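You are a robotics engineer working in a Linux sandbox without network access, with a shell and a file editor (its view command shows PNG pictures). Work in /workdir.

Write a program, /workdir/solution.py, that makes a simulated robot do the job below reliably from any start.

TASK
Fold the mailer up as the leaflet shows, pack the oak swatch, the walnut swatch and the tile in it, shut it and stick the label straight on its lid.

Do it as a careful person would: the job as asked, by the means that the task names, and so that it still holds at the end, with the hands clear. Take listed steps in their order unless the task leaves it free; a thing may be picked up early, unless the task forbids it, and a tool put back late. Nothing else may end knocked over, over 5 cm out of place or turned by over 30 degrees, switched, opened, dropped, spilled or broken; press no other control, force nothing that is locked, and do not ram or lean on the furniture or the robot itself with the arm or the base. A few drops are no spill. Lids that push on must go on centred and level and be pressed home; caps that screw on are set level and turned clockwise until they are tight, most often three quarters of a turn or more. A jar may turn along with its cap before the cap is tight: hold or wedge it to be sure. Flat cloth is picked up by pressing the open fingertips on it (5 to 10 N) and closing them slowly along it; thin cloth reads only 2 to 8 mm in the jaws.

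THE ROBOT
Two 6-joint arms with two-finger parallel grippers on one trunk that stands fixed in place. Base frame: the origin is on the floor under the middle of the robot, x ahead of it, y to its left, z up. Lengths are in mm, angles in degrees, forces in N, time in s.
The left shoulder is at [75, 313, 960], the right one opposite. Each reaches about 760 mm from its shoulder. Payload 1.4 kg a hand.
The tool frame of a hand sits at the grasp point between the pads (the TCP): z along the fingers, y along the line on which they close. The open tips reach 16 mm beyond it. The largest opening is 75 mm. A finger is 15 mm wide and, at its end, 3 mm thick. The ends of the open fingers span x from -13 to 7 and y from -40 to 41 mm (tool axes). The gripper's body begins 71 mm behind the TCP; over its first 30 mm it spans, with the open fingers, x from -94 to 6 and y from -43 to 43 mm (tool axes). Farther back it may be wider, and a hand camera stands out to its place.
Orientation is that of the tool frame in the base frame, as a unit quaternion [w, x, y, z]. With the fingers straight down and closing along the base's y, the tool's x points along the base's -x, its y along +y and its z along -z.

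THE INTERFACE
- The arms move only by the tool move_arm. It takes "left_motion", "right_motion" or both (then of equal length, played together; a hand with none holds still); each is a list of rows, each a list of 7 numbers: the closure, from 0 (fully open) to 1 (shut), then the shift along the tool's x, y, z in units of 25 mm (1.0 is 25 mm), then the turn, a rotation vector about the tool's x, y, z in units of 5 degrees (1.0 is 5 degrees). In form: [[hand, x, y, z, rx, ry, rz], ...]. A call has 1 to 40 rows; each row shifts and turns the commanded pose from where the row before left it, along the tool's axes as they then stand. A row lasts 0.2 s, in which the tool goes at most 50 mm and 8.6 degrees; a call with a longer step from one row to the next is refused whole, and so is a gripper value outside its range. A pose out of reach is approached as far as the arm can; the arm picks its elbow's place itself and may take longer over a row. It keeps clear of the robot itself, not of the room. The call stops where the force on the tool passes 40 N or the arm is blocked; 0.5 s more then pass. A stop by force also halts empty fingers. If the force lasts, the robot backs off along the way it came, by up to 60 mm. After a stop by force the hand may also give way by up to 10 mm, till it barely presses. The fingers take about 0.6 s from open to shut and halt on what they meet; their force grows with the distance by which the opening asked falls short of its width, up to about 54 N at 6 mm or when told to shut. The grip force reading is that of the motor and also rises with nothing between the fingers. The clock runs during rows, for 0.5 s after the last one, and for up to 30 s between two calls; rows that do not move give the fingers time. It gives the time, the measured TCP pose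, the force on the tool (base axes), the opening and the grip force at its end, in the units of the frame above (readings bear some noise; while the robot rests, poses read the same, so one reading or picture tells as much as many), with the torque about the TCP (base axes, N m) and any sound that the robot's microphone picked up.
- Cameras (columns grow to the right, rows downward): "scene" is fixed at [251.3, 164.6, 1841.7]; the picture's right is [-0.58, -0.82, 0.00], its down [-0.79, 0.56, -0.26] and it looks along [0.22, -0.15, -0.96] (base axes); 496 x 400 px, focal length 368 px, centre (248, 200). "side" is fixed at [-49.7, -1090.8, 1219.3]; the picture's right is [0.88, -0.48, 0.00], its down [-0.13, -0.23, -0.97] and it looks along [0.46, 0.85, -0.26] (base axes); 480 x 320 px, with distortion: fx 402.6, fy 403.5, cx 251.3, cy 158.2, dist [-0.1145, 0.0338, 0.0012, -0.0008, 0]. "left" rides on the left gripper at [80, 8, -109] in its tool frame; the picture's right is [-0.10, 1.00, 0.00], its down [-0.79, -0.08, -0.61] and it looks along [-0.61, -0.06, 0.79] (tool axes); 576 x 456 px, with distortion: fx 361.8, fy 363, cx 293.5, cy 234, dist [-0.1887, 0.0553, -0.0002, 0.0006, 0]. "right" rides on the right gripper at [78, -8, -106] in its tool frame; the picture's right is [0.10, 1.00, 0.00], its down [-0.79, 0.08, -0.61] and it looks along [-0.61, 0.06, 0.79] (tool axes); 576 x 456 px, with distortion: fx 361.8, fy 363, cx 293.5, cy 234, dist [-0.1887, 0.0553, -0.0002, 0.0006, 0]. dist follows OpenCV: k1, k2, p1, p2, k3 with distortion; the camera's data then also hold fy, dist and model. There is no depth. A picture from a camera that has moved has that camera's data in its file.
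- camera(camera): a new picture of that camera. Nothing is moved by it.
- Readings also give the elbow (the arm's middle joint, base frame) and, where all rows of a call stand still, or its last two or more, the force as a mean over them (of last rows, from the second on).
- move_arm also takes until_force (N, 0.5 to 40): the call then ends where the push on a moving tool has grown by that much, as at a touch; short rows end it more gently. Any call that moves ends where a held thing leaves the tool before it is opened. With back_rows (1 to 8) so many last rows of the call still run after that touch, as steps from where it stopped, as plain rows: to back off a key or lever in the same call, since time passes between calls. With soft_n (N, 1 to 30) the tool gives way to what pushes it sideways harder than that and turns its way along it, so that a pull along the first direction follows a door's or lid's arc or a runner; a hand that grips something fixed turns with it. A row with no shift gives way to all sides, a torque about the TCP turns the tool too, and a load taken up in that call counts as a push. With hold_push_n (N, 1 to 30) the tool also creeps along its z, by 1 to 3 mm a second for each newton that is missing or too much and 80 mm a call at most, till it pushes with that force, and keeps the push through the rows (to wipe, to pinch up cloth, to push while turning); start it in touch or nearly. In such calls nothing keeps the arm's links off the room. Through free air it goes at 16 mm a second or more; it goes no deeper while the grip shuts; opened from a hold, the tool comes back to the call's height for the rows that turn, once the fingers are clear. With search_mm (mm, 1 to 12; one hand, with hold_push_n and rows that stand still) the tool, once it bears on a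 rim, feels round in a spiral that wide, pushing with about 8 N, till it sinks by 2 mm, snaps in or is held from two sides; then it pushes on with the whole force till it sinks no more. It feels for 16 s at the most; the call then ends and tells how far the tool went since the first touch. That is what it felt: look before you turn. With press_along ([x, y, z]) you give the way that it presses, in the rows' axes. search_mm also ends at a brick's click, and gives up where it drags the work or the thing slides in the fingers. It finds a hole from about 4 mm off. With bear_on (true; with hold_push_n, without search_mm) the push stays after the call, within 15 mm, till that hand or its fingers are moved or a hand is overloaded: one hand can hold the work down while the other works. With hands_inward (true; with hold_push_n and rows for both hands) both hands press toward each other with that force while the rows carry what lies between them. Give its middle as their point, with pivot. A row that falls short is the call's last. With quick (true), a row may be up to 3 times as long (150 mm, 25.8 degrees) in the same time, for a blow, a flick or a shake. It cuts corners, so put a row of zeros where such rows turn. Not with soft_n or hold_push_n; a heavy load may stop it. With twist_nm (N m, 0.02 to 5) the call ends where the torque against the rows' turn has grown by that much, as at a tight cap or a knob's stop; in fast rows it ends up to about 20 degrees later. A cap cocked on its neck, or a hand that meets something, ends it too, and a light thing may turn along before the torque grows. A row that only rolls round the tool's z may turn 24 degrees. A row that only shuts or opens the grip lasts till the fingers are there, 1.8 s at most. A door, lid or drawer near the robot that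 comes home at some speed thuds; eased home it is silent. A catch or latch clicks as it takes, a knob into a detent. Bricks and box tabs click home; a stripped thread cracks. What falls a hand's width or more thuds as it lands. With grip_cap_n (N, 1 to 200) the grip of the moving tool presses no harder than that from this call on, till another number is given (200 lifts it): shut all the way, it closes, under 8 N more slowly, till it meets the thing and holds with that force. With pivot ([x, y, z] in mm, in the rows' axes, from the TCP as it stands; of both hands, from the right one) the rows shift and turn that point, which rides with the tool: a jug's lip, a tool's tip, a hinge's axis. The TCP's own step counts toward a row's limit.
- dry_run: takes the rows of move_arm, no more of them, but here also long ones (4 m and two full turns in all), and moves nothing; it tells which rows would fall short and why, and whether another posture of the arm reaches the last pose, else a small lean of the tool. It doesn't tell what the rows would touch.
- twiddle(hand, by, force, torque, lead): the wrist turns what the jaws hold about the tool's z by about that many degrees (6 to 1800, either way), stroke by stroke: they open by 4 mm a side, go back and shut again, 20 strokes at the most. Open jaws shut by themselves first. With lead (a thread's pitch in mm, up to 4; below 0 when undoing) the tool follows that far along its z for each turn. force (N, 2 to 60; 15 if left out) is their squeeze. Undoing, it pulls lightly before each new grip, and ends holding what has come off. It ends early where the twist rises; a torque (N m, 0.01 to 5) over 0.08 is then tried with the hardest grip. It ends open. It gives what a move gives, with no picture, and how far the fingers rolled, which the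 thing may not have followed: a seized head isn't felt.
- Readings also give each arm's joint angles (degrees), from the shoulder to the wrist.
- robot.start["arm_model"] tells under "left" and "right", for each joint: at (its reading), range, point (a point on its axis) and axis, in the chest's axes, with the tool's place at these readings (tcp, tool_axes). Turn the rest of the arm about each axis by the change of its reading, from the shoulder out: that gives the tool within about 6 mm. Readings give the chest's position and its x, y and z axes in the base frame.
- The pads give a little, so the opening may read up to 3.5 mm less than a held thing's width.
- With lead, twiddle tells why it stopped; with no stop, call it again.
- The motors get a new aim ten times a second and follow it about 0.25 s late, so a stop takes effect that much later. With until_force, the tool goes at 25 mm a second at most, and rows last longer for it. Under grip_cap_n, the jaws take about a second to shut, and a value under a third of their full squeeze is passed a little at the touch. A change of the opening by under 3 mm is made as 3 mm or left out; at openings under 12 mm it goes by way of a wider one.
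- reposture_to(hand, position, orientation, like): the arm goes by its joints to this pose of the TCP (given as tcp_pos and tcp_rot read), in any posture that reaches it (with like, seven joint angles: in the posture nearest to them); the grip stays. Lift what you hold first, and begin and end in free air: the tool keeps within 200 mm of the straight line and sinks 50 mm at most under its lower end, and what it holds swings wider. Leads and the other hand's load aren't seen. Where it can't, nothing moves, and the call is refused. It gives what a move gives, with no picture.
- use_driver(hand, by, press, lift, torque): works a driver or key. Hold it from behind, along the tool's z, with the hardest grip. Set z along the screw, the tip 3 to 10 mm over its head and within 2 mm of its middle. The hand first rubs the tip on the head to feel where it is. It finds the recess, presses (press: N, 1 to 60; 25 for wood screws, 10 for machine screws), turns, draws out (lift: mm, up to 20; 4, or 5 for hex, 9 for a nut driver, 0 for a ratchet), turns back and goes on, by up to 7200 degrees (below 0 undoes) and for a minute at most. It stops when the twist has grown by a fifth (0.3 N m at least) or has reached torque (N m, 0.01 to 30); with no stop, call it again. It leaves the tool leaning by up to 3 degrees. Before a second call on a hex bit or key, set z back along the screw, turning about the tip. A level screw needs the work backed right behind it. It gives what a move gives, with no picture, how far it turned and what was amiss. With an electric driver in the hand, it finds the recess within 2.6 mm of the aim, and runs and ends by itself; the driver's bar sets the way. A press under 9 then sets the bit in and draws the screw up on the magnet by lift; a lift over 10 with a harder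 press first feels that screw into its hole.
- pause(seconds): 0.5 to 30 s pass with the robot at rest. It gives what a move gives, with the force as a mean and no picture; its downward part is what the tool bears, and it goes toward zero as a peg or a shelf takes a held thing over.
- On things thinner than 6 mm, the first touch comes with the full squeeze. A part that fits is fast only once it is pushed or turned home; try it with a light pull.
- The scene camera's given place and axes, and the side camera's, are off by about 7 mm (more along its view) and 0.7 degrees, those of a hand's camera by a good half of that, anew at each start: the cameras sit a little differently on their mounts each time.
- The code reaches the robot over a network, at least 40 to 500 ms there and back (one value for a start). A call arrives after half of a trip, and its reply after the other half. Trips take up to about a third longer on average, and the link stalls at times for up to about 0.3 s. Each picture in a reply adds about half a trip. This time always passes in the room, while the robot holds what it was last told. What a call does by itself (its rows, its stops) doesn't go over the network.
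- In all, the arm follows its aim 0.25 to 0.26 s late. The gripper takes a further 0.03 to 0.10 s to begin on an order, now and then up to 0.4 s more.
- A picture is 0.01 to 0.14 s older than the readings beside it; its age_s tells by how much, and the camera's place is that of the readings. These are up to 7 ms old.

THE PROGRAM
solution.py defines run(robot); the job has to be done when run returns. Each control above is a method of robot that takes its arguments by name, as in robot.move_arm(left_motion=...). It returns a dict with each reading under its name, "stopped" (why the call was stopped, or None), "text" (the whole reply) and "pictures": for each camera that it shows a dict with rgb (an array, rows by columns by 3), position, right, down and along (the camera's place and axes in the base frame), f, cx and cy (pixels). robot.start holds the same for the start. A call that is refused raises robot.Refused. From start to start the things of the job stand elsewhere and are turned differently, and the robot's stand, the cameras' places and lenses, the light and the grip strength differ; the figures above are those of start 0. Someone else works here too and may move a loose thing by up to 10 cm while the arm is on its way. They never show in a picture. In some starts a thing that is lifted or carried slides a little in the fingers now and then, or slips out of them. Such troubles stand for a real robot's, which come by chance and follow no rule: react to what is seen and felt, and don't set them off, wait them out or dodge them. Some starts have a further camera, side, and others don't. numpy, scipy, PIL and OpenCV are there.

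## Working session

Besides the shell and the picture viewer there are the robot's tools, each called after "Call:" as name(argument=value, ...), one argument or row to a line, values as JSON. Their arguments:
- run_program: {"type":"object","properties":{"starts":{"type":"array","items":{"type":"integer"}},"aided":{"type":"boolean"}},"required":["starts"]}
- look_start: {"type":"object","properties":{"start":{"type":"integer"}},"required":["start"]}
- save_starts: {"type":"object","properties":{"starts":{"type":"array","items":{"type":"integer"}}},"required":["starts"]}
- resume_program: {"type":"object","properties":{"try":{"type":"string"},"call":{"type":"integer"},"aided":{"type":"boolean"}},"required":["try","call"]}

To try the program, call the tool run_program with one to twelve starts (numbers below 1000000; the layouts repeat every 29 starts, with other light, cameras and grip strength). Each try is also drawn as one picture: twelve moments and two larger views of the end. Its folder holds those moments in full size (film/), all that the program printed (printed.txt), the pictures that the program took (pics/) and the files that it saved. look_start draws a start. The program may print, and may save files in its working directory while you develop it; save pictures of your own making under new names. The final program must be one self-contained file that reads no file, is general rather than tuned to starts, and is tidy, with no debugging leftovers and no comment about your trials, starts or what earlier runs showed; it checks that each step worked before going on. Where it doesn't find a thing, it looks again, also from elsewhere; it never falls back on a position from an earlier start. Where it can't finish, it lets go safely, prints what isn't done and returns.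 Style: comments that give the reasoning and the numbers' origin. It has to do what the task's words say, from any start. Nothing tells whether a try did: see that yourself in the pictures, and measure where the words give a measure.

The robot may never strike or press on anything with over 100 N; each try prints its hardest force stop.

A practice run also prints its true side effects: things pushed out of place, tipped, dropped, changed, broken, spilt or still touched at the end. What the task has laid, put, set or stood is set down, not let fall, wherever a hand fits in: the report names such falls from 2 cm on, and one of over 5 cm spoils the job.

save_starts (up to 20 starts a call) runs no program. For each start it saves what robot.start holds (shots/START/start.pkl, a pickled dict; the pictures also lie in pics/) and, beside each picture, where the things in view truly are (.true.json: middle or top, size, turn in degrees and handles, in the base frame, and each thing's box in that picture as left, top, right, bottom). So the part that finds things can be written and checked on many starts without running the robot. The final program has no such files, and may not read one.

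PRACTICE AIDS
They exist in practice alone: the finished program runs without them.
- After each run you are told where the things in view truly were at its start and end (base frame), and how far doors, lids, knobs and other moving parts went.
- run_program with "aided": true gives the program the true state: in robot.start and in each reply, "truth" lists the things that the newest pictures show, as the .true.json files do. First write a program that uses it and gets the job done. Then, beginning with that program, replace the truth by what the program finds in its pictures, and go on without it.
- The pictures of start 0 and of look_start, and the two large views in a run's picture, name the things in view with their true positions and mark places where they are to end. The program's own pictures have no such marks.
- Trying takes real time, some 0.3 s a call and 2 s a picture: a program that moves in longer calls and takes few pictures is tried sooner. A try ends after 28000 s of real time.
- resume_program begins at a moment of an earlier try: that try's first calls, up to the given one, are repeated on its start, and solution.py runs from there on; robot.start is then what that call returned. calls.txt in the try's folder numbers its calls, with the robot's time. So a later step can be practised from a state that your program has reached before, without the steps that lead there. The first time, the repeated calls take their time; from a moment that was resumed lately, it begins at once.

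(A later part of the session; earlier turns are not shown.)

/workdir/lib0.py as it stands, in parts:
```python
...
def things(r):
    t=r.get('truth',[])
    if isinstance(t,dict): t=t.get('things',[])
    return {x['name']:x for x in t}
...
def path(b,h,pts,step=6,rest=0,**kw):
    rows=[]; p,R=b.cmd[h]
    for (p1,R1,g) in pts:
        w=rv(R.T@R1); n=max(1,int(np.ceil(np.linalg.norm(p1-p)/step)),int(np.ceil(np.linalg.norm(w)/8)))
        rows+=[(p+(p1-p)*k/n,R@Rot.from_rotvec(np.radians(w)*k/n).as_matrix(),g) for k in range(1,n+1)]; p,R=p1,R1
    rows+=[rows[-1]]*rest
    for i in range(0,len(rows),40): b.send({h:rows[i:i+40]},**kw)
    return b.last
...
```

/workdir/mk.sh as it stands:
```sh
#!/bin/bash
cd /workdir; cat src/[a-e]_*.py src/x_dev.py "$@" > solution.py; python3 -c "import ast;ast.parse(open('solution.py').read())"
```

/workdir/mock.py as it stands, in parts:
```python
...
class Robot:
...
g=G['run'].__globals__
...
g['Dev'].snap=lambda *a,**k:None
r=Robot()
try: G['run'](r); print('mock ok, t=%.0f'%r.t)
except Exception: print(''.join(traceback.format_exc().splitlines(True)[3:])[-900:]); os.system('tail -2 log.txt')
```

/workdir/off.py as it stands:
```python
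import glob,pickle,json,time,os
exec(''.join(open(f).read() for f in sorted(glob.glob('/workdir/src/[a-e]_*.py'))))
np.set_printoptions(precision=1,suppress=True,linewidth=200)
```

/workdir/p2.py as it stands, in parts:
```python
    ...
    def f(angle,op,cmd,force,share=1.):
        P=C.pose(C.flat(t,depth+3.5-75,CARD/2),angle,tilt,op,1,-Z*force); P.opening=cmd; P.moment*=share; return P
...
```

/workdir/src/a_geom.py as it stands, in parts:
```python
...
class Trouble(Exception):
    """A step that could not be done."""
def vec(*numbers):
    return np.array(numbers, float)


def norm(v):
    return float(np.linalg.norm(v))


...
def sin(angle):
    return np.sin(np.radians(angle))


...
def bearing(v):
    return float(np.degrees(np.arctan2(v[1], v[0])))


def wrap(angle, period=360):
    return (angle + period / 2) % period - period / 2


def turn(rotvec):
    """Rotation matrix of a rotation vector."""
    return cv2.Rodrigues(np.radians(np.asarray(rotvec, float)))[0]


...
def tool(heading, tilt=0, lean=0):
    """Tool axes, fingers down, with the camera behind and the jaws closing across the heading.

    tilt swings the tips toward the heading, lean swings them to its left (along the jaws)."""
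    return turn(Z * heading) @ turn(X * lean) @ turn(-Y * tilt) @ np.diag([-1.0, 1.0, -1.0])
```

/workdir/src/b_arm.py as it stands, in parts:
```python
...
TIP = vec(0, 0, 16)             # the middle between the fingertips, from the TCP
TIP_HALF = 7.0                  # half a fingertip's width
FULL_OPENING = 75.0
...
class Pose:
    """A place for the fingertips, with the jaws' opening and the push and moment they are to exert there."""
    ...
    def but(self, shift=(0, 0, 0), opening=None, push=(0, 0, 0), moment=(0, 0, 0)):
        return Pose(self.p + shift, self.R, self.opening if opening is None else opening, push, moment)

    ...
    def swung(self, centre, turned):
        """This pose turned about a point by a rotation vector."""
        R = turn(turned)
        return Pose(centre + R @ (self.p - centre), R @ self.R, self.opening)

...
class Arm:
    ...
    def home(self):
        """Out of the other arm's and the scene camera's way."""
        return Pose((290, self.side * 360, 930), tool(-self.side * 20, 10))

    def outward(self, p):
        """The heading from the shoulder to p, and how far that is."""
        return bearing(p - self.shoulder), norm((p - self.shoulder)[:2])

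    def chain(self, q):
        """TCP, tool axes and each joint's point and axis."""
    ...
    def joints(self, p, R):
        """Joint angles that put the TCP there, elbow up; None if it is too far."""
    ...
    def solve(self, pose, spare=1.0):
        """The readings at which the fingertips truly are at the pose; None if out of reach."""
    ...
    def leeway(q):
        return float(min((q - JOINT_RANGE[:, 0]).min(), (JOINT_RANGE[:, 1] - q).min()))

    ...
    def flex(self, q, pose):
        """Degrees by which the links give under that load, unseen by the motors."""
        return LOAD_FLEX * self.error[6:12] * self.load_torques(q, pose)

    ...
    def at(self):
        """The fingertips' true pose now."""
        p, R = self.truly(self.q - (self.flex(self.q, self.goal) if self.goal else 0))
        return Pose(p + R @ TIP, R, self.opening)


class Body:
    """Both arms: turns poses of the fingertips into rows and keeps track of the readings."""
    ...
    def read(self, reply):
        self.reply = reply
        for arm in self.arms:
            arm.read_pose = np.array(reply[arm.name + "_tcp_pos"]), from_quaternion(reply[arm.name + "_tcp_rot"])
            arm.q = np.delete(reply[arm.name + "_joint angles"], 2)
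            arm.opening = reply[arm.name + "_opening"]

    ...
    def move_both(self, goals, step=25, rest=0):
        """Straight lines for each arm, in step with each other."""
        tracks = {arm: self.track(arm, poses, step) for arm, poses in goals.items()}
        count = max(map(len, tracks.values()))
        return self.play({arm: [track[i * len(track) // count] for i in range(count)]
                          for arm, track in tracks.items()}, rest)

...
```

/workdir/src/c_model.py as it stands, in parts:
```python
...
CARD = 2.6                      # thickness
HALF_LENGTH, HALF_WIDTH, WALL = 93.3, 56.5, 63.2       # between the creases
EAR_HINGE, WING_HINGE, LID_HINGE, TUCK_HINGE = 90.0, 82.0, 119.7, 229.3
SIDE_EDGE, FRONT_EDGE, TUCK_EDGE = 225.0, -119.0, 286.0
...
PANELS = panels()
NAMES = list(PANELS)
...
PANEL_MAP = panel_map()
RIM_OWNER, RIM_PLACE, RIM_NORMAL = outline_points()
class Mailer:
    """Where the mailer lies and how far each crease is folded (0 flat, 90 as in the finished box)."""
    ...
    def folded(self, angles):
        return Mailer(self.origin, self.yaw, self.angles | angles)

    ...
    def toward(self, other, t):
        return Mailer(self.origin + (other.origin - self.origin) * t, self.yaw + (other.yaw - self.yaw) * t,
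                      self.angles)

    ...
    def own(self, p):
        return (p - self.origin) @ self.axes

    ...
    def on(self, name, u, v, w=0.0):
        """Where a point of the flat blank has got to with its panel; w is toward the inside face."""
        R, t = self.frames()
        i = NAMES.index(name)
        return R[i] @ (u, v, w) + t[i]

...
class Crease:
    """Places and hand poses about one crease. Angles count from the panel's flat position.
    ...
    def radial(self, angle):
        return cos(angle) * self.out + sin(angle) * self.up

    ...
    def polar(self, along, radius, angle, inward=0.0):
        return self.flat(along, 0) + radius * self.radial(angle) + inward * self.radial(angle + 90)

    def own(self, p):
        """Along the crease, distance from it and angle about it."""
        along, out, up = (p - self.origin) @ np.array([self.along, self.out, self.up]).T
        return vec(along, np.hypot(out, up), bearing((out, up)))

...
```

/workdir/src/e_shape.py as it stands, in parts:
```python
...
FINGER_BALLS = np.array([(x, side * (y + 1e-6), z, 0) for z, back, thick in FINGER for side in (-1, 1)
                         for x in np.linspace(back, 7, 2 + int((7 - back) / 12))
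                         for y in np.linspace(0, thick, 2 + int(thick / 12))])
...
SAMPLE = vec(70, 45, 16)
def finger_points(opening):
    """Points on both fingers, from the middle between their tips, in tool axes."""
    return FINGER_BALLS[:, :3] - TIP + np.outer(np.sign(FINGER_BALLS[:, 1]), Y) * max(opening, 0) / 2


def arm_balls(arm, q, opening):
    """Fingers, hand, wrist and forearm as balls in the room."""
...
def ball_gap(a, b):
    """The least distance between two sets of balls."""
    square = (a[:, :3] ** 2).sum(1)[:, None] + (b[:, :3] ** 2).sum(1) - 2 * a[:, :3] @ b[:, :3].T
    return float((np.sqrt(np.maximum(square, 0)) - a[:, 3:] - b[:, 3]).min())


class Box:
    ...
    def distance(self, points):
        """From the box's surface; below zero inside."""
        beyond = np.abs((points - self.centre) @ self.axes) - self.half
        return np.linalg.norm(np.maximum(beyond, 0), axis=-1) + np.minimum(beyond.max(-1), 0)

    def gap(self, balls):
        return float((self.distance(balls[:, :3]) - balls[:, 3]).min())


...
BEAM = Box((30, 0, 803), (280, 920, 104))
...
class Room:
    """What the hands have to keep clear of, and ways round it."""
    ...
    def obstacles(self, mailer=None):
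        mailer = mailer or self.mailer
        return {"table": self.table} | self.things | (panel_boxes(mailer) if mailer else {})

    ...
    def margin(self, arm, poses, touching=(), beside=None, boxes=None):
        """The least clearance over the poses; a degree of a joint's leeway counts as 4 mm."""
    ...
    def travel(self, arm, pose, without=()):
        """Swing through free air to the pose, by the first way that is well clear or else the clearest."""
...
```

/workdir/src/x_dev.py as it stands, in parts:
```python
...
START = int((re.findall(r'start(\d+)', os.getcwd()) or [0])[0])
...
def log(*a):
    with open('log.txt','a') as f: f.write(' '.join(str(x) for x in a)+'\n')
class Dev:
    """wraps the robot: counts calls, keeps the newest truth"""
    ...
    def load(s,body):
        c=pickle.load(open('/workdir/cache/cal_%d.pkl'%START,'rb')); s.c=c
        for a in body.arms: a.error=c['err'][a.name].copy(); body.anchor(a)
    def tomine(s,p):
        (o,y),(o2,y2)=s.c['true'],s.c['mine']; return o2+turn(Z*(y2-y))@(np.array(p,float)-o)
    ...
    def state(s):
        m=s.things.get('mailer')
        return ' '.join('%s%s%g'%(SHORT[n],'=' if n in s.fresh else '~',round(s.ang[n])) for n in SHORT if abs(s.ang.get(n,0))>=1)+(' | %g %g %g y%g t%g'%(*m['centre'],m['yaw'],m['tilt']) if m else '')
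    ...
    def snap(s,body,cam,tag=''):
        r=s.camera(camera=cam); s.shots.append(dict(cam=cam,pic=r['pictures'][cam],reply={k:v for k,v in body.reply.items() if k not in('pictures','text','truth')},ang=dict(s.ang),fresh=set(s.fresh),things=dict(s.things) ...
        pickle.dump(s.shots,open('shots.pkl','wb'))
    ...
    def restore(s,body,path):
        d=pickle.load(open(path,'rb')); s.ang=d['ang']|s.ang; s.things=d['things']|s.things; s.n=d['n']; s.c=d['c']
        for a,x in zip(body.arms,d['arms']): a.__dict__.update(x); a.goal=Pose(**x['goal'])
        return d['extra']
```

View /workdir/v/a.png

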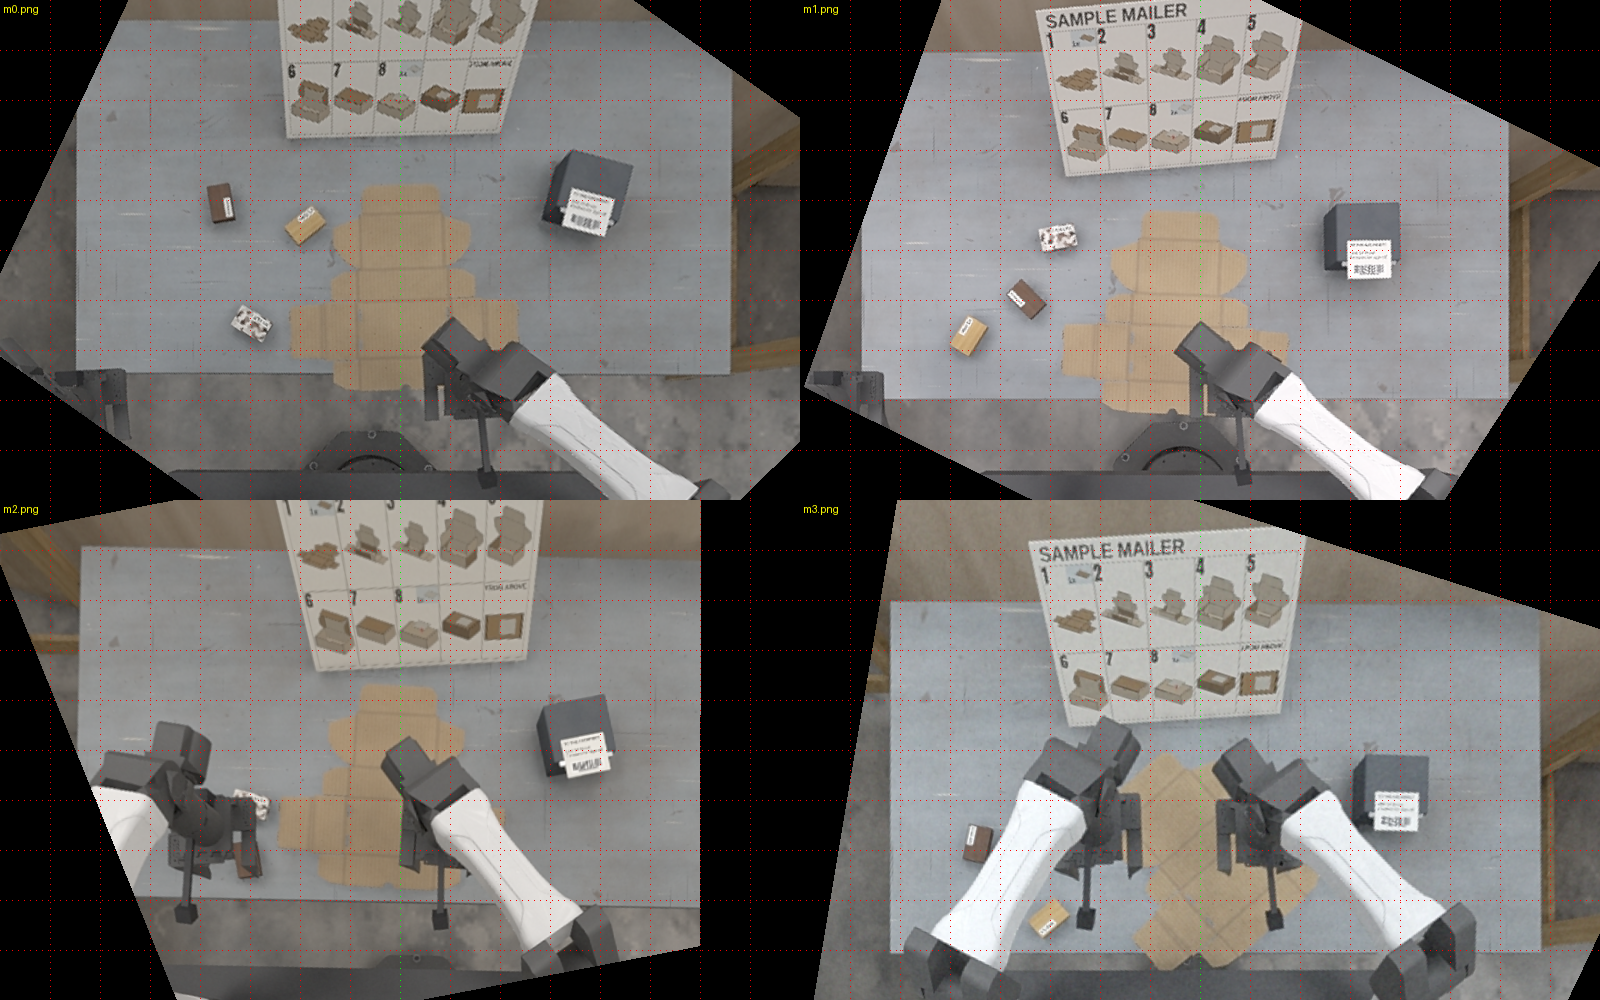

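```bash
cd /workdir && cat >> src/e_shape.py <<'E'


def bearing_on(point, R, way, opening=0.0, force=0.0):
    """The pose in which the fingertips' foremost corner along that way is at the point and pushes."""
    corners = finger_points(opening)[FINGER_BALLS[:, 2] == TIP[2]] @ R.T
    ahead = corners @ way
    corner = corners[ahead > ahead.max() - .3].mean(0)
    return Pose(point - corner, R, opening, force * way, np.cross(corner, force * way))
E
cat > src/g_hands.py <<'E'

# ---------------------------------------------------------------- what the hands do

PRESS = 18          # N on the card: enough for friction to hold it, and well short of the 40 N stop
FRICTION = .55      # of card on the table


def crease_moment(name, angle):
    """N mm that bend a fresh crease so far: elastic to 21 degrees, 30 % as stiff from there on."""
    length = np.ptp(np.array(PANELS[name][3]) @ np.abs(PANELS[name][2][::-1]))
    return np.sign(angle) * length * .021 * (min(abs(angle), 21) + .3 * max(abs(angle) - 21, 0))


def overfold(rest):
    """The angle from which a crease springs back to the given one."""
    return 21 + rest / .68


def reaching(arm, p, least=0):
    """The tilt that a hand facing away from its shoulder needs to get down at p."""
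    return float(np.clip((arm.outward(p)[1] - 450) / 4.2, least, 38))


class Hands:
    """The strokes that the job is made of."""

    def __init__(self, robot):
        self.robot = robot
        self.body = Body(robot)
        self.left, self.right = self.body.arms
        self.room = Room(self.body)

    @property
    def mailer(self):
        return self.room.mailer

    def move(self, arm, *poses, **options):
        if not self.body.move(arm, *poses, **options):
            raise Trouble("the %s hand was stopped: %s" % (arm.name, self.body.reply["stopped"]))

    def go_home(self, *arms):
        for arm in arms:
            if norm(arm.at().p - arm.home().p) > 30:
                self.room.travel(arm, arm.home())

    def approach(self, arm, pose, way=Z * 35, within=1.2):
        """Travel to a place that far off the pose, then go straight in and settle."""
        self.room.travel(arm, pose.but(way))
        self.move(arm, pose, step=15, rest=1)
        self.body.settle(arm, within=within)

    def press(self, poses, force=PRESS):
        """Set fingertips down and press. The push is aimed for only once they are down."""
        for arm, pose in poses.items():
            self.room.travel(arm, pose.but(Z * 35))
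        self.body.move_both({arm: [pose.but(Z * 6)] for arm, pose in poses.items()}, step=15, rest=1)
        self.body.settle(*poses, within=2.5, rounds=2)
        self.body.move_both({arm: [pose.but(push=-Z * 3), pose.but(push=-Z * force)]
                             for arm, pose in poses.items()}, step=4, rest=1)

    def lift_off(self, *arms, height=40):
        """Ease the push, then rise from where the fingertips are."""
        here = {arm: Pose(arm.at().p, arm.goal.R, arm.goal.opening) for arm in arms}
        for arm in arms:
            arm.trim = np.zeros(6)
        self.body.move_both({arm: [pose, pose.but(Z * 12), pose.but(Z * height)] for arm, pose in here.items()},
                            step=15)

    def start_flap(self, arm, name, along=0, tilt=20, facing=1):
        """Raise a flat flap's edge far enough to get a fingertip under it.

        One fingertip stands on the card behind the crease and the other pad squeezes the flap's edge.
        Rocking about the first bends the crease by 34 degrees, of which 13 stay."""
        crease = Crease(self.mailer, name, facing)
        pivot = crease.flat(along, flap_depth(name) + 3.5 - FULL_OPENING, CARD / 2)

        def span(angle, width, opening, force, share=1.0):
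            pose = crease.pose(pivot, angle, tilt, width, 1, -Z * force)
            return pose.but(opening=opening, push=pose.push, moment=share * pose.moment)

        self.approach(arm, span(88, 75, 75, 0).but(Z * 6))
        self.move(arm, span(88, 75, 75, 3, .5), span(88, 75, 75, 15, .6), step=4, rest=1)
        self.move(arm, span(88, 71, 30, 15, .6), rest=5, grip_cap_n=7)
        self.move(arm, span(88, 70, 30, 22, .7), span(88, 70, 30, 22, .7), span(105, 70, 30, 22),
                  span(121, 69, 30, 22), grip_cap_n=20)
        free = span(104, 70, 75, 0)
        self.move(arm, span(110, 70, 30, 10), span(104, 70, 30, 0), free, free.but(Z * 30), grip_cap_n=200)
E
cat >> src/c_model.py <<'E'


def flap_depth(name):
    """From a panel's crease to its far edge."""
    _, point, away, outline = PANELS[name]
    return float(((np.array(outline) - point) @ away).max())
E
cat > src/h_move.py <<'E'

# ---------------------------------------------------------------- making room

SAMPLES = ("oak swatch", "walnut swatch", "tile")
STROKE = vec(100, 100, 32)          # the most that one stroke shifts and turns the blank
GRIP_SPOTS = np.array([(u, v, CARD) for u in range(-210, 211, 30) for v in range(-90, 271, 30)
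                       if PANEL_MAP[v + 116:v + 145, u + 226:u + 255].min() >= 0])


def strokes_between(a, b):
    return max(norm((b.origin - a.origin)[:2]) / STROKE[0], abs(b.yaw - a.yaw) / STROKE[2])


def stations(route, per_stroke=4):
    """Places of the mailer along a route."""
    places = []
    for a, b in zip(route, route[1:]):
        count = int(np.ceil(per_stroke * strokes_between(a, b))) + 1
        places += [a.toward(b, (i + 1) / count) for i in range(count)]
    return places


def footprint(places):
    return np.vstack([place.origin + RIM_PLACE[::3] @ place.axes.T + Z * 8 for place in places])


class Mover(Hands):
    """Sets samples aside and slides the flat blank to where both hands can work on it."""

    def route(self, goal):
        """The shortest way for the blank that keeps it on the table and off the feeder and the leaflet."""
        room, start = self.room, self.mailer
        fixed = [box for name, box in room.things.items() if name not in SAMPLES]

        def clearance(places):
            rim = footprint(places)
            # The blank's weight centres 45 mm behind the middle of its floor.
            return min([box.distance(rim).min() for box in fixed]
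                       + [place.point(0, 45)[0] - room.edge - 20 for place in places])

        short = wrap(goal.yaw - start.yaw)
        routes = []
        for swivel in (short, short - 360 * np.sign(short))[:1 + (abs(short) > 130)]:
            end = Mailer(goal.origin, start.yaw + swivel)
            routes += [[start, end]]
            routes += [[start, Mailer((x, y, goal.origin[2]), start.yaw + share * swivel), end]
                       for x in np.linspace(max(room.edge + 50, 340), min(room.edge + 200, 520), 5)
                       for y in range(-70, 180, 40) for share in (0, .25, .5, .75, 1)]
        routes.sort(key=lambda route: sum(map(strokes_between, route, route[1:])) + .2 * len(route))
        enough, best = min(25, clearance([start]) - 1, clearance([goal]) - 1), (-np.inf, None)
        for route in routes:
            best = max(best, (clearance(stations(route)), route), key=lambda each: each[0])
            if best[0] >= enough:
                break
        return best[1]

    def pressing(self, arm, spot, places):
        """Poses of shut fingers that ride on a spot of the blank through those places."""
        points = [place.point(*spot) for place in places]
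        R = tool(arm.outward(np.mean(points, 0))[0] * .7, max(reaching(arm, p) for p in points))
        return [bearing_on(p, R, -Z) for p in points]

    def grip_spots(self, places):
        """Where both hands can press on the blank all through a stroke, well apart; None if nowhere."""
        paths = np.array([place.origin + GRIP_SPOTS @ place.axes.T for place in places])
        usable = (paths[..., 0] > max(self.room.edge + 25, 300)).all(0)
        far = [np.linalg.norm((paths - arm.shoulder)[..., :2], axis=-1).max(0) for arm in self.body.arms]
        fit = [np.where(usable & (r < 590), -.4 * np.maximum(r - 450, 0)
                        - np.maximum(360 - paths[..., 0].min(0), 0), -np.inf) for r in far]
        apart = (paths[:, :, None, 1] - paths[:, None, :, 1]).min(0)
        score = np.where(apart > 140, fit[0][:, None] + fit[1] - np.abs(apart - 250) / 2, -np.inf)
        for flat in np.argsort(-score, axis=None)[:25]:
            i, j = np.unravel_index(flat, score.shape)
            if not np.isfinite(score[i, j]):
                break
            poses = {arm: self.pressing(arm, GRIP_SPOTS[k], places) for arm, k in zip(self.body.arms, (i, j))}
            boxes = self.room.things | {"table": self.room.table}
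            if all(self.room.margin(arm, [pose, pose.but(Z * 40), self.dragging(pose, poses[arm])], ("table",),
                                    other, boxes) > 12
                   for arm in poses for pose, other in zip(poses[arm], poses[self.body.other(arm)])):
                return poses
        return None

    @staticmethod
    def dragging(pose, path):
        way = path[-1].p - path[0].p
        return pose.but(push=(PRESS - 3) * (FRICTION * way / max(norm(way), 8) - Z))

    def slide_once(self, goal):
        """One stroke along the route: pressing fingertips grip the card a little better than the table does."""
        start, after = self.route(goal)[:2]
        whole = 1 / max(strokes_between(start, after), 1)
        for share in (whole, whole * .6, whole * .3):
            poses = self.grip_spots([start.toward(after, share * t) for t in (0, .5, 1)])
            if poses:
                break
        else:
            raise Trouble("the hands find no hold on the blank")
        self.press({arm: path[0] for arm, path in poses.items()}, PRESS - 3)
        self.body.move_both({arm: [self.dragging(pose, path) for pose in path] for arm, path in poses.items()},
                            step=12, rest=1)
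        self.body.settle(*poses, within=5, rounds=2, ignoring=Z, most=15)
        self.lift_off(*poses)

    def sample_grasp(self, name, tidy=False):
        """The best grasp across the sample's width, or None. One that is not tidy may be askew or off centre."""
        box, arm, found = self.room.things[name], self.left, []
        out, _ = arm.outward(box.centre)
        along = out + wrap(box.yaw - out, 180)
        for heading in (along, along - 180 * np.sign(along - out)):
            for skew in (0,) if tidy else (0, 12, 24, 34):
                for tilt in (25, 31, 37) if tidy else (25, 31, 37, 43, 15, 5):
                    for back in (0,) if tidy else (0, 12, 22):
                        cost = skew + back + abs(tilt - 25) / 2 + abs(heading - out) / 10
                        place = box.centre - back * turn(Z * heading)[:, 0] - Z * (SAMPLE[2] / 2 - 3.5)
                        R = tool(heading - skew * np.sign(heading - out), tilt)
                        found.append((cost, Pose(place + Z * TIP_HALF * sin(tilt), R, 72 if skew else 66)))
        for _, pose in sorted(found, key=lambda each: each[0]):
            if self.room.margin(arm, [pose, pose.but(Z * 28)], (name, "table") + tuple(NAMES)) > 4:
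                return pose
        return None

    def take_sample(self, name, pose):
        arm = self.left
        self.approach(arm, pose, Z * 28, within=1.5)
        self.move(arm, pose.but(opening=25), rest=4, grip_cap_n=10)
        self.move(arm, pose.but(opening=0), rest=1, grip_cap_n=200)
        if not SAMPLE[1] - 6 < arm.opening < 66:
            self.move(arm, pose.but(), pose.but(Z * 28), step=15)
            return False
        return True

    def set_down(self, pose, opening):
        """Lower what the left hand holds until the ground bears it, and let go."""
        arm = self.left
        self.move(arm, pose.but(Z * 6, 0), step=15, rest=1)
        self.body.settle(arm, within=1.5)
        self.move(arm, pose.but(opening=0, push=-Z * 3), step=4, rest=1)
        self.move(arm, pose.but(opening=opening), rest=2)

    def parking_place(self, name, busy):
        """The nearest free spot at which the left hand can take the sample up again with ease."""
        room, arm, box = self.room, self.left, self.room.things[name]
        others = [room.things[other].centre for other in SAMPLES if other != name and other in room.things]
        spots = np.array([(x, y, box.centre[2]) for x in np.arange(max(room.edge + 60, 350), 620, 15)
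                          for y in np.arange(250, room.table.centre[1] + room.table.half[1] - 60, 15)])
        spots = spots[np.linalg.norm((spots - arm.shoulder)[:, :2], axis=1) < 570]
        free = np.linalg.norm(spots[:, None] - busy, axis=2).min(1) > 62
        for other in others:
            free &= np.linalg.norm(spots - other, axis=1) > 90
        return sorted(spots[free], key=lambda spot: norm(spot - box.centre))

    def park(self, name, busy):
        """Carry a sample aside, low over the table, and leave it pointing away from the shoulder."""
        room, arm, box = self.room, self.left, self.room.things[name]
        grasp = self.sample_grasp(name)
        if grasp is None:
            raise Trouble("the %s is out of reach" % name)
        heading = bearing(grasp.R[:, 1]) - 90
        boxes = {key: each for key, each in room.obstacles().items() if key != name}
        for spot in self.parking_place(name, busy)[:60]:
            swivel = wrap(arm.outward(spot)[0] - heading)
            way = [grasp.swung(box.centre, Z * swivel * t).but((spot - box.centre) * t + Z * 28, 0)
                   for t in np.linspace(0, 1, 5)]
            end = way[-1].but(-Z * 28, 60)
            if room.margin(arm, way + [end], ("table",), boxes=boxes) > 6:
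                break
        else:
            raise Trouble("there is no room to set the %s aside" % name)
        if self.take_sample(name, grasp):
            self.body.move(arm, *way, step=20)
            self.set_down(end, 60)
            self.move(arm, end.but(Z * 28), step=15)
            room.things[name] = Box(spot, SAMPLE, turn(Z * (heading + swivel)))
E
cat > src/i_fold.py <<'E'

# ---------------------------------------------------------------- folding


class Folder(Mover):
    """The leaflet's steps 2 to 5."""

    def fold_front(self, to):
        """With the blank sideways: the left hand holds the floor, a right finger pushes the wall over."""
        mailer, arm = self.mailer, self.right
        crease = Crease(mailer, "front")

        def finger(angle, force=0.0, radius=48):
            opening = np.interp(angle, (40, 90), (45, 20))
            return crease.pose(crease.polar(0, radius, angle, -CARD / 2), 60, 20, opening, -1,
                               force * crease.radial(angle + 90))

        self.press({self.left: bearing_on(mailer.point(0, 26, CARD), tool(mailer.yaw, 20, -35), -Z)})
        self.approach(arm, crease.pose(crease.flat(0, 74, 2), 60, 20, 45, -1), Z * 25)
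        self.move(arm, finger(3), step=6)
        self.move(arm, *[finger(angle, crease_moment("front", angle) / 48) for angle in np.linspace(15, to, 14)],
                  step=8, rest=1)
        self.body.settle(arm)
        arm.trim = np.zeros(6)
        self.move(arm, *[finger(angle) for angle in np.linspace(to - 10, 70, 6)], finger(70).but(Z * 45), step=12)
        self.lift_off(self.left)

    def fold_back(self, to):
        """The left hand grips lid and tuck flap as one and drives the back wall over, the lid leaning back."""
        mailer, arm = self.mailer, self.left
        crease = Crease(mailer, "back")
        edge, grip = TUCK_EDGE - HALF_WIDTH, TUCK_HINGE - LID_HINGE - 13

        def lower_finger(radius, angle, slope):
            return crease.pose(crease.polar(0, radius, angle), slope, 20, 40, -1)

        def holding(back, lid, opening=0.0, effort=1.0):
            """back is the wall's angle, lid the lid's over the table."""
            hinge = crease.polar(0, WALL, back)
            pose = crease.pose(hinge + grip * crease.radial(lid), lid, 20, opening)
            moment = effort * crease_moment("lid", lid - back)
            push = (effort * crease_moment("back", back) - moment) / WALL * crease.radial(back + 90)
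            return pose.but(push=push, moment=np.cross(hinge - pose.p, push) + moment * crease.axis)

        self.press({self.right: mailer.pose((0, -50, CARD + 2.4), -90, 20, 0, 36)})
        self.approach(arm, lower_finger(edge + 12, .6, 42), Z * 25)
        self.move(arm, lower_finger(edge - 16, .1, 42), step=6)
        self.move(arm, lower_finger(edge - 19, 14, 40), lower_finger(edge - 22, 28, 37), step=12)
        self.move(arm, holding(35, 35, 40, 0), step=12, rest=1)
        self.body.settle(arm, within=1.5)
        self.move(arm, holding(35, 35, 0, 0), rest=3)
        self.move(arm, *[holding(back, min(back, 65)) for back in np.linspace(40, to, 12)], step=10, rest=1)
        self.body.settle(arm)
        arm.trim = np.zeros(6)
        self.move(arm, *[holding(back, 65 - (to - back) / 3, 0, (back - 90) / (to - 90))
                         for back in np.linspace(to - 5, 90, 6)], step=10, rest=1)
        free = arm.goal.but(opening=40)
        self.move(arm, free, free.back(90), step=20)
        self.lift_off(self.right, height=80)
E
cat >> src/x_dev.py <<'E'
EDGE={0:353,14:303,22:295,24:195}
class Aided:
    """truth in place of vision"""
    def setup(s,path=None):
        d=s.robot
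        if path: s.room.__dict__.update({k:v for k,v in d.restore(s.body,'/workdir/runs/'+path).items()}); s.room.table=Box(*s.room.table); s.room.things={k:Box(*v) for k,v in s.room.things.items()}; s.room.mailer=Mailer(*s.room.mailer)
        else:
            d.load(s.body); e=EDGE[START%29]; o=d.tomine((e+350,-15,720)); s.room.table=Box(o,(700,1300,40))
            s.room.things['leaflet']=Box(d.tomine((e+450+150,0,900)),(300,520,320))
            s.look_label(); s.look(False)
        play=Body.play
        def logged(b,tracks,rest=0,**o):
            r=play(b,tracks,rest,**o); f=sys._getframe(1); names=[]
            while f and len(names)<9: names.append(f.f_code.co_name); f=f.f_back
            if 'travel' in names or 'settle' in names: return r
            s.note(tracks,[n for n in names if n not in('move','move_both','swing','logged')][0]); return r
        Body.play=logged
        settle=Body.settle
        def settled(b,*arms,**o):
            r=settle(b,*arms,**o); s.note(arms,'settled'); return r
        Body.settle=settled
    def note(s,arms,tag):
        M=s.mailer; d=s.robot
        log('#%d'%d.n,tag,*['%s %s e%s F%s o%.0f'%(a.name[0],np.round(M.own(a.at().p)),np.round((a.at().p-a.goal.p)@M.axes),np.round(np.array(s.body.reply[a.name+'_ft_force'])@M.axes),a.opening) for a in arms],d.state())
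    def look_label(s):
        d=s.robot; x=d.things['label']; R=turn(Z*x['yaw'])
        s.room.things['feeder']=Box(d.tomine(vec(*x['centre'][:2],778)+R@(0,36,0)),(120,142,76),R)
    def look(s,snap=True,expect=None):
        d=s.robot
        if MOCK and snap:
            if expect: s.room.mailer=expect
            return
        if snap: d.snap(s.body,'scene')
        s.room.mailer=d.mailer()
        for k in SAMPLES: x=d.things[k]; s.room.things[k]=Box(d.tomine(x['centre']),SAMPLE,turn(Z*x['yaw']))
        log('look',d.state())
    def save(s,name):
        r=s.room; B=lambda b:(b.centre,2*b.half,b.axes)
        s.robot.save(s.body,name,dict(table=B(r.table),things={k:B(v) for k,v in r.things.items()},mailer=(r.mailer.origin,r.mailer.yaw,r.mailer.angles)))
MOCK='mock' in os.getcwd()
E
sed -i 's/src\/\[a-e\]_\*.py/src\/[a-w]_*.py/' mk.sh off.py; sed -i "s#/workdir/src/\[a-e\]_\*.py#/workdir/src/[a-w]_*.py#" off.py
cat > e19.py <<'E'
class J(Aided,Folder): pass
def run(robot):
    j=J(Dev(robot)); j.setup(); L,R=j.body.arms; room=j.room
    j.go_home(L,R); j.look()
    S=Mailer((np.clip(room.edge+55,390,415),30,room.top),0); F=Mailer((425,70,room.top),-90)
    busy=np.vstack([footprint(stations(j.route(S))),footprint([F]),[S.point(u,v,8) for u in(-50,0,50) for v in(310,340)],[F.point(u,v,8) for u in(-260,-300) for v in(-50,0,50)]])
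    for k in SAMPLES:
        if np.linalg.norm(busy-room.things[k].centre,axis=1).min()<55: j.park(k,busy); j.look()
    j.save('parked')
    for i in range(8):
        M=j.mailer
        if norm((M.origin-S.origin)[:2])<12 and abs(wrap(M.yaw))<5: break
        j.slide_once(S); a,b=j.route(S)[:2]; j.look(expect=a.toward(b,1/max(1,strokes_between(a,b))))
    j.go_home(L); j.save('sideways')
    j.start_flap(R,'front'); j.look(expect=j.mailer.folded({'front':13})); j.fold_front(150); j.go_home(R); j.look(expect=j.mailer.folded({'front':88})); j.save('front')
    j.start_flap(L,'tuck'); j.look(expect=j.mailer.folded({'tuck':13})); j.fold_back(152); j.look(expect=j.mailer.folded({'back':89,'lid':-45})); j.go_home(L,R); j.look(); j.save('back')
E
./mk.sh e19.py && time python3 mock.py 0; tail -50 /tmp/mock_start0/log.txt | cut -c1-150
```

```text
#17 slide_once l [-157. -118.  -27.] e[-24. -68. -29.] F[-1.  0. -1.] o0 r [118.  93. -29.] e[ -9.  43. -32.] F[-0.  1.  0.] o0  | 438 -3 741 y-88 t0
#17 settled l [-157. -118.  -27.] e[-24. -68. -29.] F[-1.  0. -1.] o0 r [118.  93. -29.] e[ -9.  43. -32.] F[-0.  1.  0.] o0  | 438 -3 741 y-88 t0
.look(expect=a.toward(b,1/max(1,strokes_between(a,b))))
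    ~~~~~~~~~~~~^^^
  File "/workdir/solution.py", line 1106, in slide_once
    self.lift_off(*poses)
    ~~~~~~~~~~~~~^^^^^^^^
  File "/workdir/solution.py", line 982, in lift_off
    self.body.move_both({arm: [pose, pose.but(Z * 12), pose.but(Z * height)] for arm, pose in here.items()},
    ~~~~~~~~~~~~~~~~~~~^^^^^^^^^^^^^^^^^^^^^^^^^^^^^^^^^^^^^^^^^^^^^^^^^^^^^^^^^^^^^^^^^^^^^^^^^^^^^^^^^^^^^
                        step=15)
                        ^^^^^^^^
  File "/workdir/solution.py", line 308, in move_both
    tracks = {arm: self.track(arm, poses, step) for arm, poses in goals.items()}
                   ~~~~~~~~~~^^^^^^^^^^^^^^^^^^
  File "/workdir/solution.py", line 281, in track
    raise Trouble("the %s hand can't reach %s" % (arm.name, np.round(pose.p)))
<run_path>.Trouble: the right hand can't reach [ 541. -125.  715.]

look  | 438 -3 741 y-88 t0
#4 approach l [-190.  209.    8.] e[-0.  0.  0.] F[-1.  0. -1.] o66  | 438 -3 741 y-88 t0
#4 settled l [-190.  209.    8.] e[-0.  0.  0.] F[-1.  0. -1.] o66  | 438 -3 741 y-88 t0
#5 take_sample l [-190.  209.    8.] e[-0.  0.  0.] F[-1.  0. -1.] o25  | 438 -3 741 y-88 t0
#6 take_sample l [-190.  209.    8.] e[-0.  0.  0.] F[-1.  0. -1.] o0  | 438 -3 741 y-88 t0
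#7 take_sample l [-190.  209.   36.] e[-0.  0.  0.] F[-1.  0. -1.] o66  | 438 -3 741 y-88 t0
#9 approach l [-301.   19.    6.] e[0. 0. 0.] F[-1.  0. -1.] o66  | 438 -3 741 y-88 t0
#9 settled l [-301.   19.    6.] e[0. 0. 0.] F[-1.  0. -1.] o66  | 438 -3 741 y-88 t0
#10 take_sample l [-301.   19.    6.] e[0. 0. 0.] F[-1.  0. -1.] o25  | 438 -3 741 y-88 t0
#11 take_sample l [-301.   19.    6.] e[0. 0. 0.] F[-1.  0. -1.] o0  | 438 -3 741 y-88 t0
#12 take_sample l [-301.   19.   34.] e[0. 0. 0.] F[-1.  0. -1.] o66  | 438 -3 741 y-88 t0
== saved parked at call 12 t 22.600000000000005
#15 press l [-120.   30.    9.] e[0. 0. 0.] F[-1.  0. -1.] o0 r [148. -23.   9.] e[0. 0. 0.] F[-0.  1.  0.] o0  | 438 -3 741 y-88 t0
#15 settled l [-120.   30.    9.] e[0. 0. 0.] F[-1.  0. -1.] o0 r [148. -23.   9.] e[0. 0. 0.] F[-0.  1.  0.] o0  | 438 -3 741 y-88 t0
#16 press l [-127.   19.  -41.] e[ -6. -11. -44.] F[-1.  0. -1.] o0 r [157. -39. -29.] e[  9. -16. -32.] F[-0.  1.  0.] o0  | 438 -3 741 y-88 t0
#17 slide_once l [-157. -118.  -27.] e[-24. -68. -29.] F[-1.  0. -1.] o0 r [118.  93. -29.] e[ -9.  43. -32.] F[-0.  1.  0.] o0  | 438 -3 741 y-88 t0
#17 settled l [-157. -118.  -27.] e[-24. -68. -29.] F[-1.  0. -1.] o0 r [118.  93. -29.] e[ -9.  43. -32.] F[-0.  1.  0.] o0  | 438 -3 741 y-88 t0
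real	0m3.002s
user	0m2.426s
sys	0m0.377s
```

```bash
cd /workdir && python3 - <<'E'
s=open('src/x_dev.py').read()
s=s.replace('''            r=play(b,tracks,rest,**o); f=''','''            r=play(b,tracks,rest,**o)
            if MOCK:
                for a in tracks:
                    q=a.solve(a.goal,-9); a.q=q+a.flex(q,a.goal); a.read_pose=a.chain(a.q)[:2]; a.keep=a.q
                for a in b.arms:
                    if hasattr(a,'keep'): a.q=a.keep
                for a,t in tracks.items():
                    o2=b.other(a); ob=arm_balls(o2,o2.joints(*o2.aim),o2.opening)
                    w=min((min(BEAM.gap(B[:-6])+15,ball_gap(B,ob)),i) for i,(q,op) in enumerate(t) for B in [arm_balls(a,q,op)])
                    if w[0]<12: log('!! commanded gap %.0f in row %d of %d'%(*w,len(t)),a.name)
                    w=min(a.leeway(q) for q,op in t)
                    if w<3: log('!! leeway %.1f'%w,a.name)
                    B=arm_balls(a,a.q,a.opening); w=ball_gap(B,arm_balls(o2,o2.q,o2.opening))
                    if w<12: log('!! hands gap %.0f'%w)
            f=''')
open('src/x_dev.py','w').write(s)
s=open('mock.py').read()
s=s.replace("r=Robot()","g['Mover'].take_sample=lambda j,name,pose:(j.approach(j.left,pose,g['Z']*28),True)[1]\nr=Robot()")
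s=s.replace("print(''.join(traceback.format_exc().splitlines(True)[3:])[-900:]); os.system('tail -2 log.txt')","print(''.join(l for l in traceback.format_exc().splitlines(True)[3:] if not set(l)<=set(' ~^\\n'))[-700:]); os.system('tail -2 log.txt')\nos.system('grep -A1 \"!!\" log.txt | grep -v ^-- | cut -c1-100')")
open('mock.py','w').write(s)
E
./mk.sh e19.py && time python3 mock.py 0
```

```text
mock ok, t=155
real	0m8.117s
user	0m7.654s
sys	0m0.307s
```

Call:
run_program(
  starts=[0],
  aided=true,
)

```text
start 0: the program crashed; ended at 126 s after 87 calls; force stops 1, the hardest at 40 N; side effects: fs box front is still touched; picture: runs/032_start0/film.png
truly, at the start (base frame, mm): mailer middle [438.0, -3.0, 741.0], turned -88.0 degrees; oak swatch middle [640.0, 194.0, 748.0], turned 129.0 degrees; mailer inside top [442.0, -2.0, 743.0], turned -88.0 degrees; walnut swatch middle [683.0, 360.0, 748.0], turned 10.0 degrees; tile middle [446.0, 298.0, 748.0], turned 61.0 degrees; label middle [642.0, -330.0, 815.0], turned -105.0 degrees; mailer front wall middle [350.0, -5.0, 741.0], turned to -0.0 degrees (shut 90.0, open 0.0); mailer right front ear middle [355.0, -120.0, 741.0], turned to -0.0 degrees (shut 90.0, open 0.0); mailer left front ear middle [348.0, 110.0, 741.0], turned to -0.0 degrees (shut 90.0, open 0.0); mailer right outer wall middle [442.0, -127.0, 741.0], turned to -0.0 degrees (shut 90.0, open 0.0); mailer right wall top middle [443.0, -162.0, 741.0], turned to 0.0 degrees (shut 90.0, open 0.0); mailer right inner wall middle [444.0, -197.0, 741.0], turned to 0.0 degrees (shut 90.0, open 0.0); mailer left outer wall middle [434.0, 122.0, 741.0], turned to -0.0 degrees (shut 90.0, open 0.0); mailer back wall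 middle [526.0, 0.0, 741.0], turned to -0.0 degrees (shut 90.0, open 0.0); mailer right back ear middle [528.0, -115.0, 741.0], turned to 0.0 degrees (shut 90.0, open 0.0); mailer left wall top middle [433.0, 157.0, 741.0], turned to 0.0 degrees (shut 90.0, open 0.0)
truly, at the end (base frame, mm): mailer middle [401.0, 25.0, 742.0], turned -1.0 degrees; oak swatch middle [589.0, 345.0, 748.0], turned -175.0 degrees; mailer inside top [401.0, 29.0, 743.0], turned -1.0 degrees; walnut swatch middle [683.0, 360.0, 748.0], turned 10.0 degrees; tile middle [510.0, 420.0, 748.0], turned 14.0 degrees; label middle [642.0, -330.0, 815.0], turned -105.0 degrees; mailer front wall middle [399.0, -62.0, 746.0], turned to 8.0 degrees (shut 90.0, open 0.0); mailer left front ear middle [284.0, -59.0, 746.0], turned to 0.1 degrees (shut 90.0, open 0.0); mailer right front ear middle [514.0, -63.0, 746.0], turned to 0.3 degrees (shut 90.0, open 0.0); mailer left outer wall middle [276.0, 28.0, 741.0], turned to -0.5 degrees (shut 90.0, open 0.0); mailer right outer wall middle [526.0, 23.0, 742.0], turned to 0.5 degrees (shut 90.0, open 0.0); mailer back wall middle [402.0, 113.0, 742.0], turned to -0.4 degrees (shut 90.0, open 0.0); mailer left wall top middle [241.0, 28.0, 741.0], turned to 0.4 degrees (shut 90.0, open 0.0); mailer right wall top middle [561.0, 22.0, 742.0], turned to 0.1 degrees (shut 90.0, open 0.0); mailer left back ear middle [287.0, 114.0, 742.0], turned to 0.7 degrees (shut 90.0, open 0.0); mailer right back ear middle [517.0, 110.0, 742.0], turned to 0.5 degrees (shut 90.0, open 0.0)
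truly, parts that move: mailer front wall turns from 90 (shut) to 0 (open) degrees: -0 at the start, -0.1 to 33 on the way, 8 at the end; mailer right front ear turns from 90 (shut) to 0 (open) degrees: -0 at the start, -0 to 0.3 on the way, 0.3 at the end; mailer left front ear turns from 90 (shut) to 0 (open) degrees: -0 at the start, -0 to 0.1 on the way, 0.1 at the end; mailer right outer wall turns from 90 (shut) to 0 (open) degrees: -0 at the start, -0.1 to 0.5 on the way, 0.5 at the end; mailer right wall top turns from 90 (shut) to 0 (open) degrees: 0 at the start, 0 to 1.3 on the way, 0.1 at the end; mailer right inner wall turns from 90 (shut) to 0 (open) degrees: 0 at the start, 0 to 0 on the way, -0 at the end; mailer left outer wall turns from 90 (shut) to 0 (open) degrees: -0 at the start, -0.7 to 0.1 on the way, -0.5 at the end; mailer back wall turns from 90 (shut) to 0 (open) degrees: -0 at the start, -0.4 to -0 on the way, -0.4 at the end
Traceback (most recent call last):
  File "solution.py", line 1354, in run
    j.start_flap(R,'front'); j.look(expect=j.mailer.folded({'front':13})); j.fold_front(150); j.go_home(R); j.look(expect=j.mailer.folded({'front':88})); j.save('front')
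    ~~~~~~~~~~~~^^^^^^^^^^^
  File "solution.py", line 1003, in start_flap
    self.move(arm, span(110, 70, 30, 10), span(104, 70, 30, 0), free, free.but(Z * 30), grip_cap_n=200)
    ~~~~~~~~~^^^^^^^^^^^^^^^^^^^^^^^^^^^^^^^^^^^^^^^^^^^^^^^^^^^^^^^^^^^^^^^^^^^^^^^^^^^^^^^^^^^^^^^^^^
  File "solution.py", line 955, in move
    raise Trouble("the %s hand was stopped: %s" % (arm.name, self.body.reply["stopped"]))
<run_path>.Trouble: the right hand was stopped: stopped in row 4 (right hand): the held thing left the tool; the commanded pose is now the measured one
```

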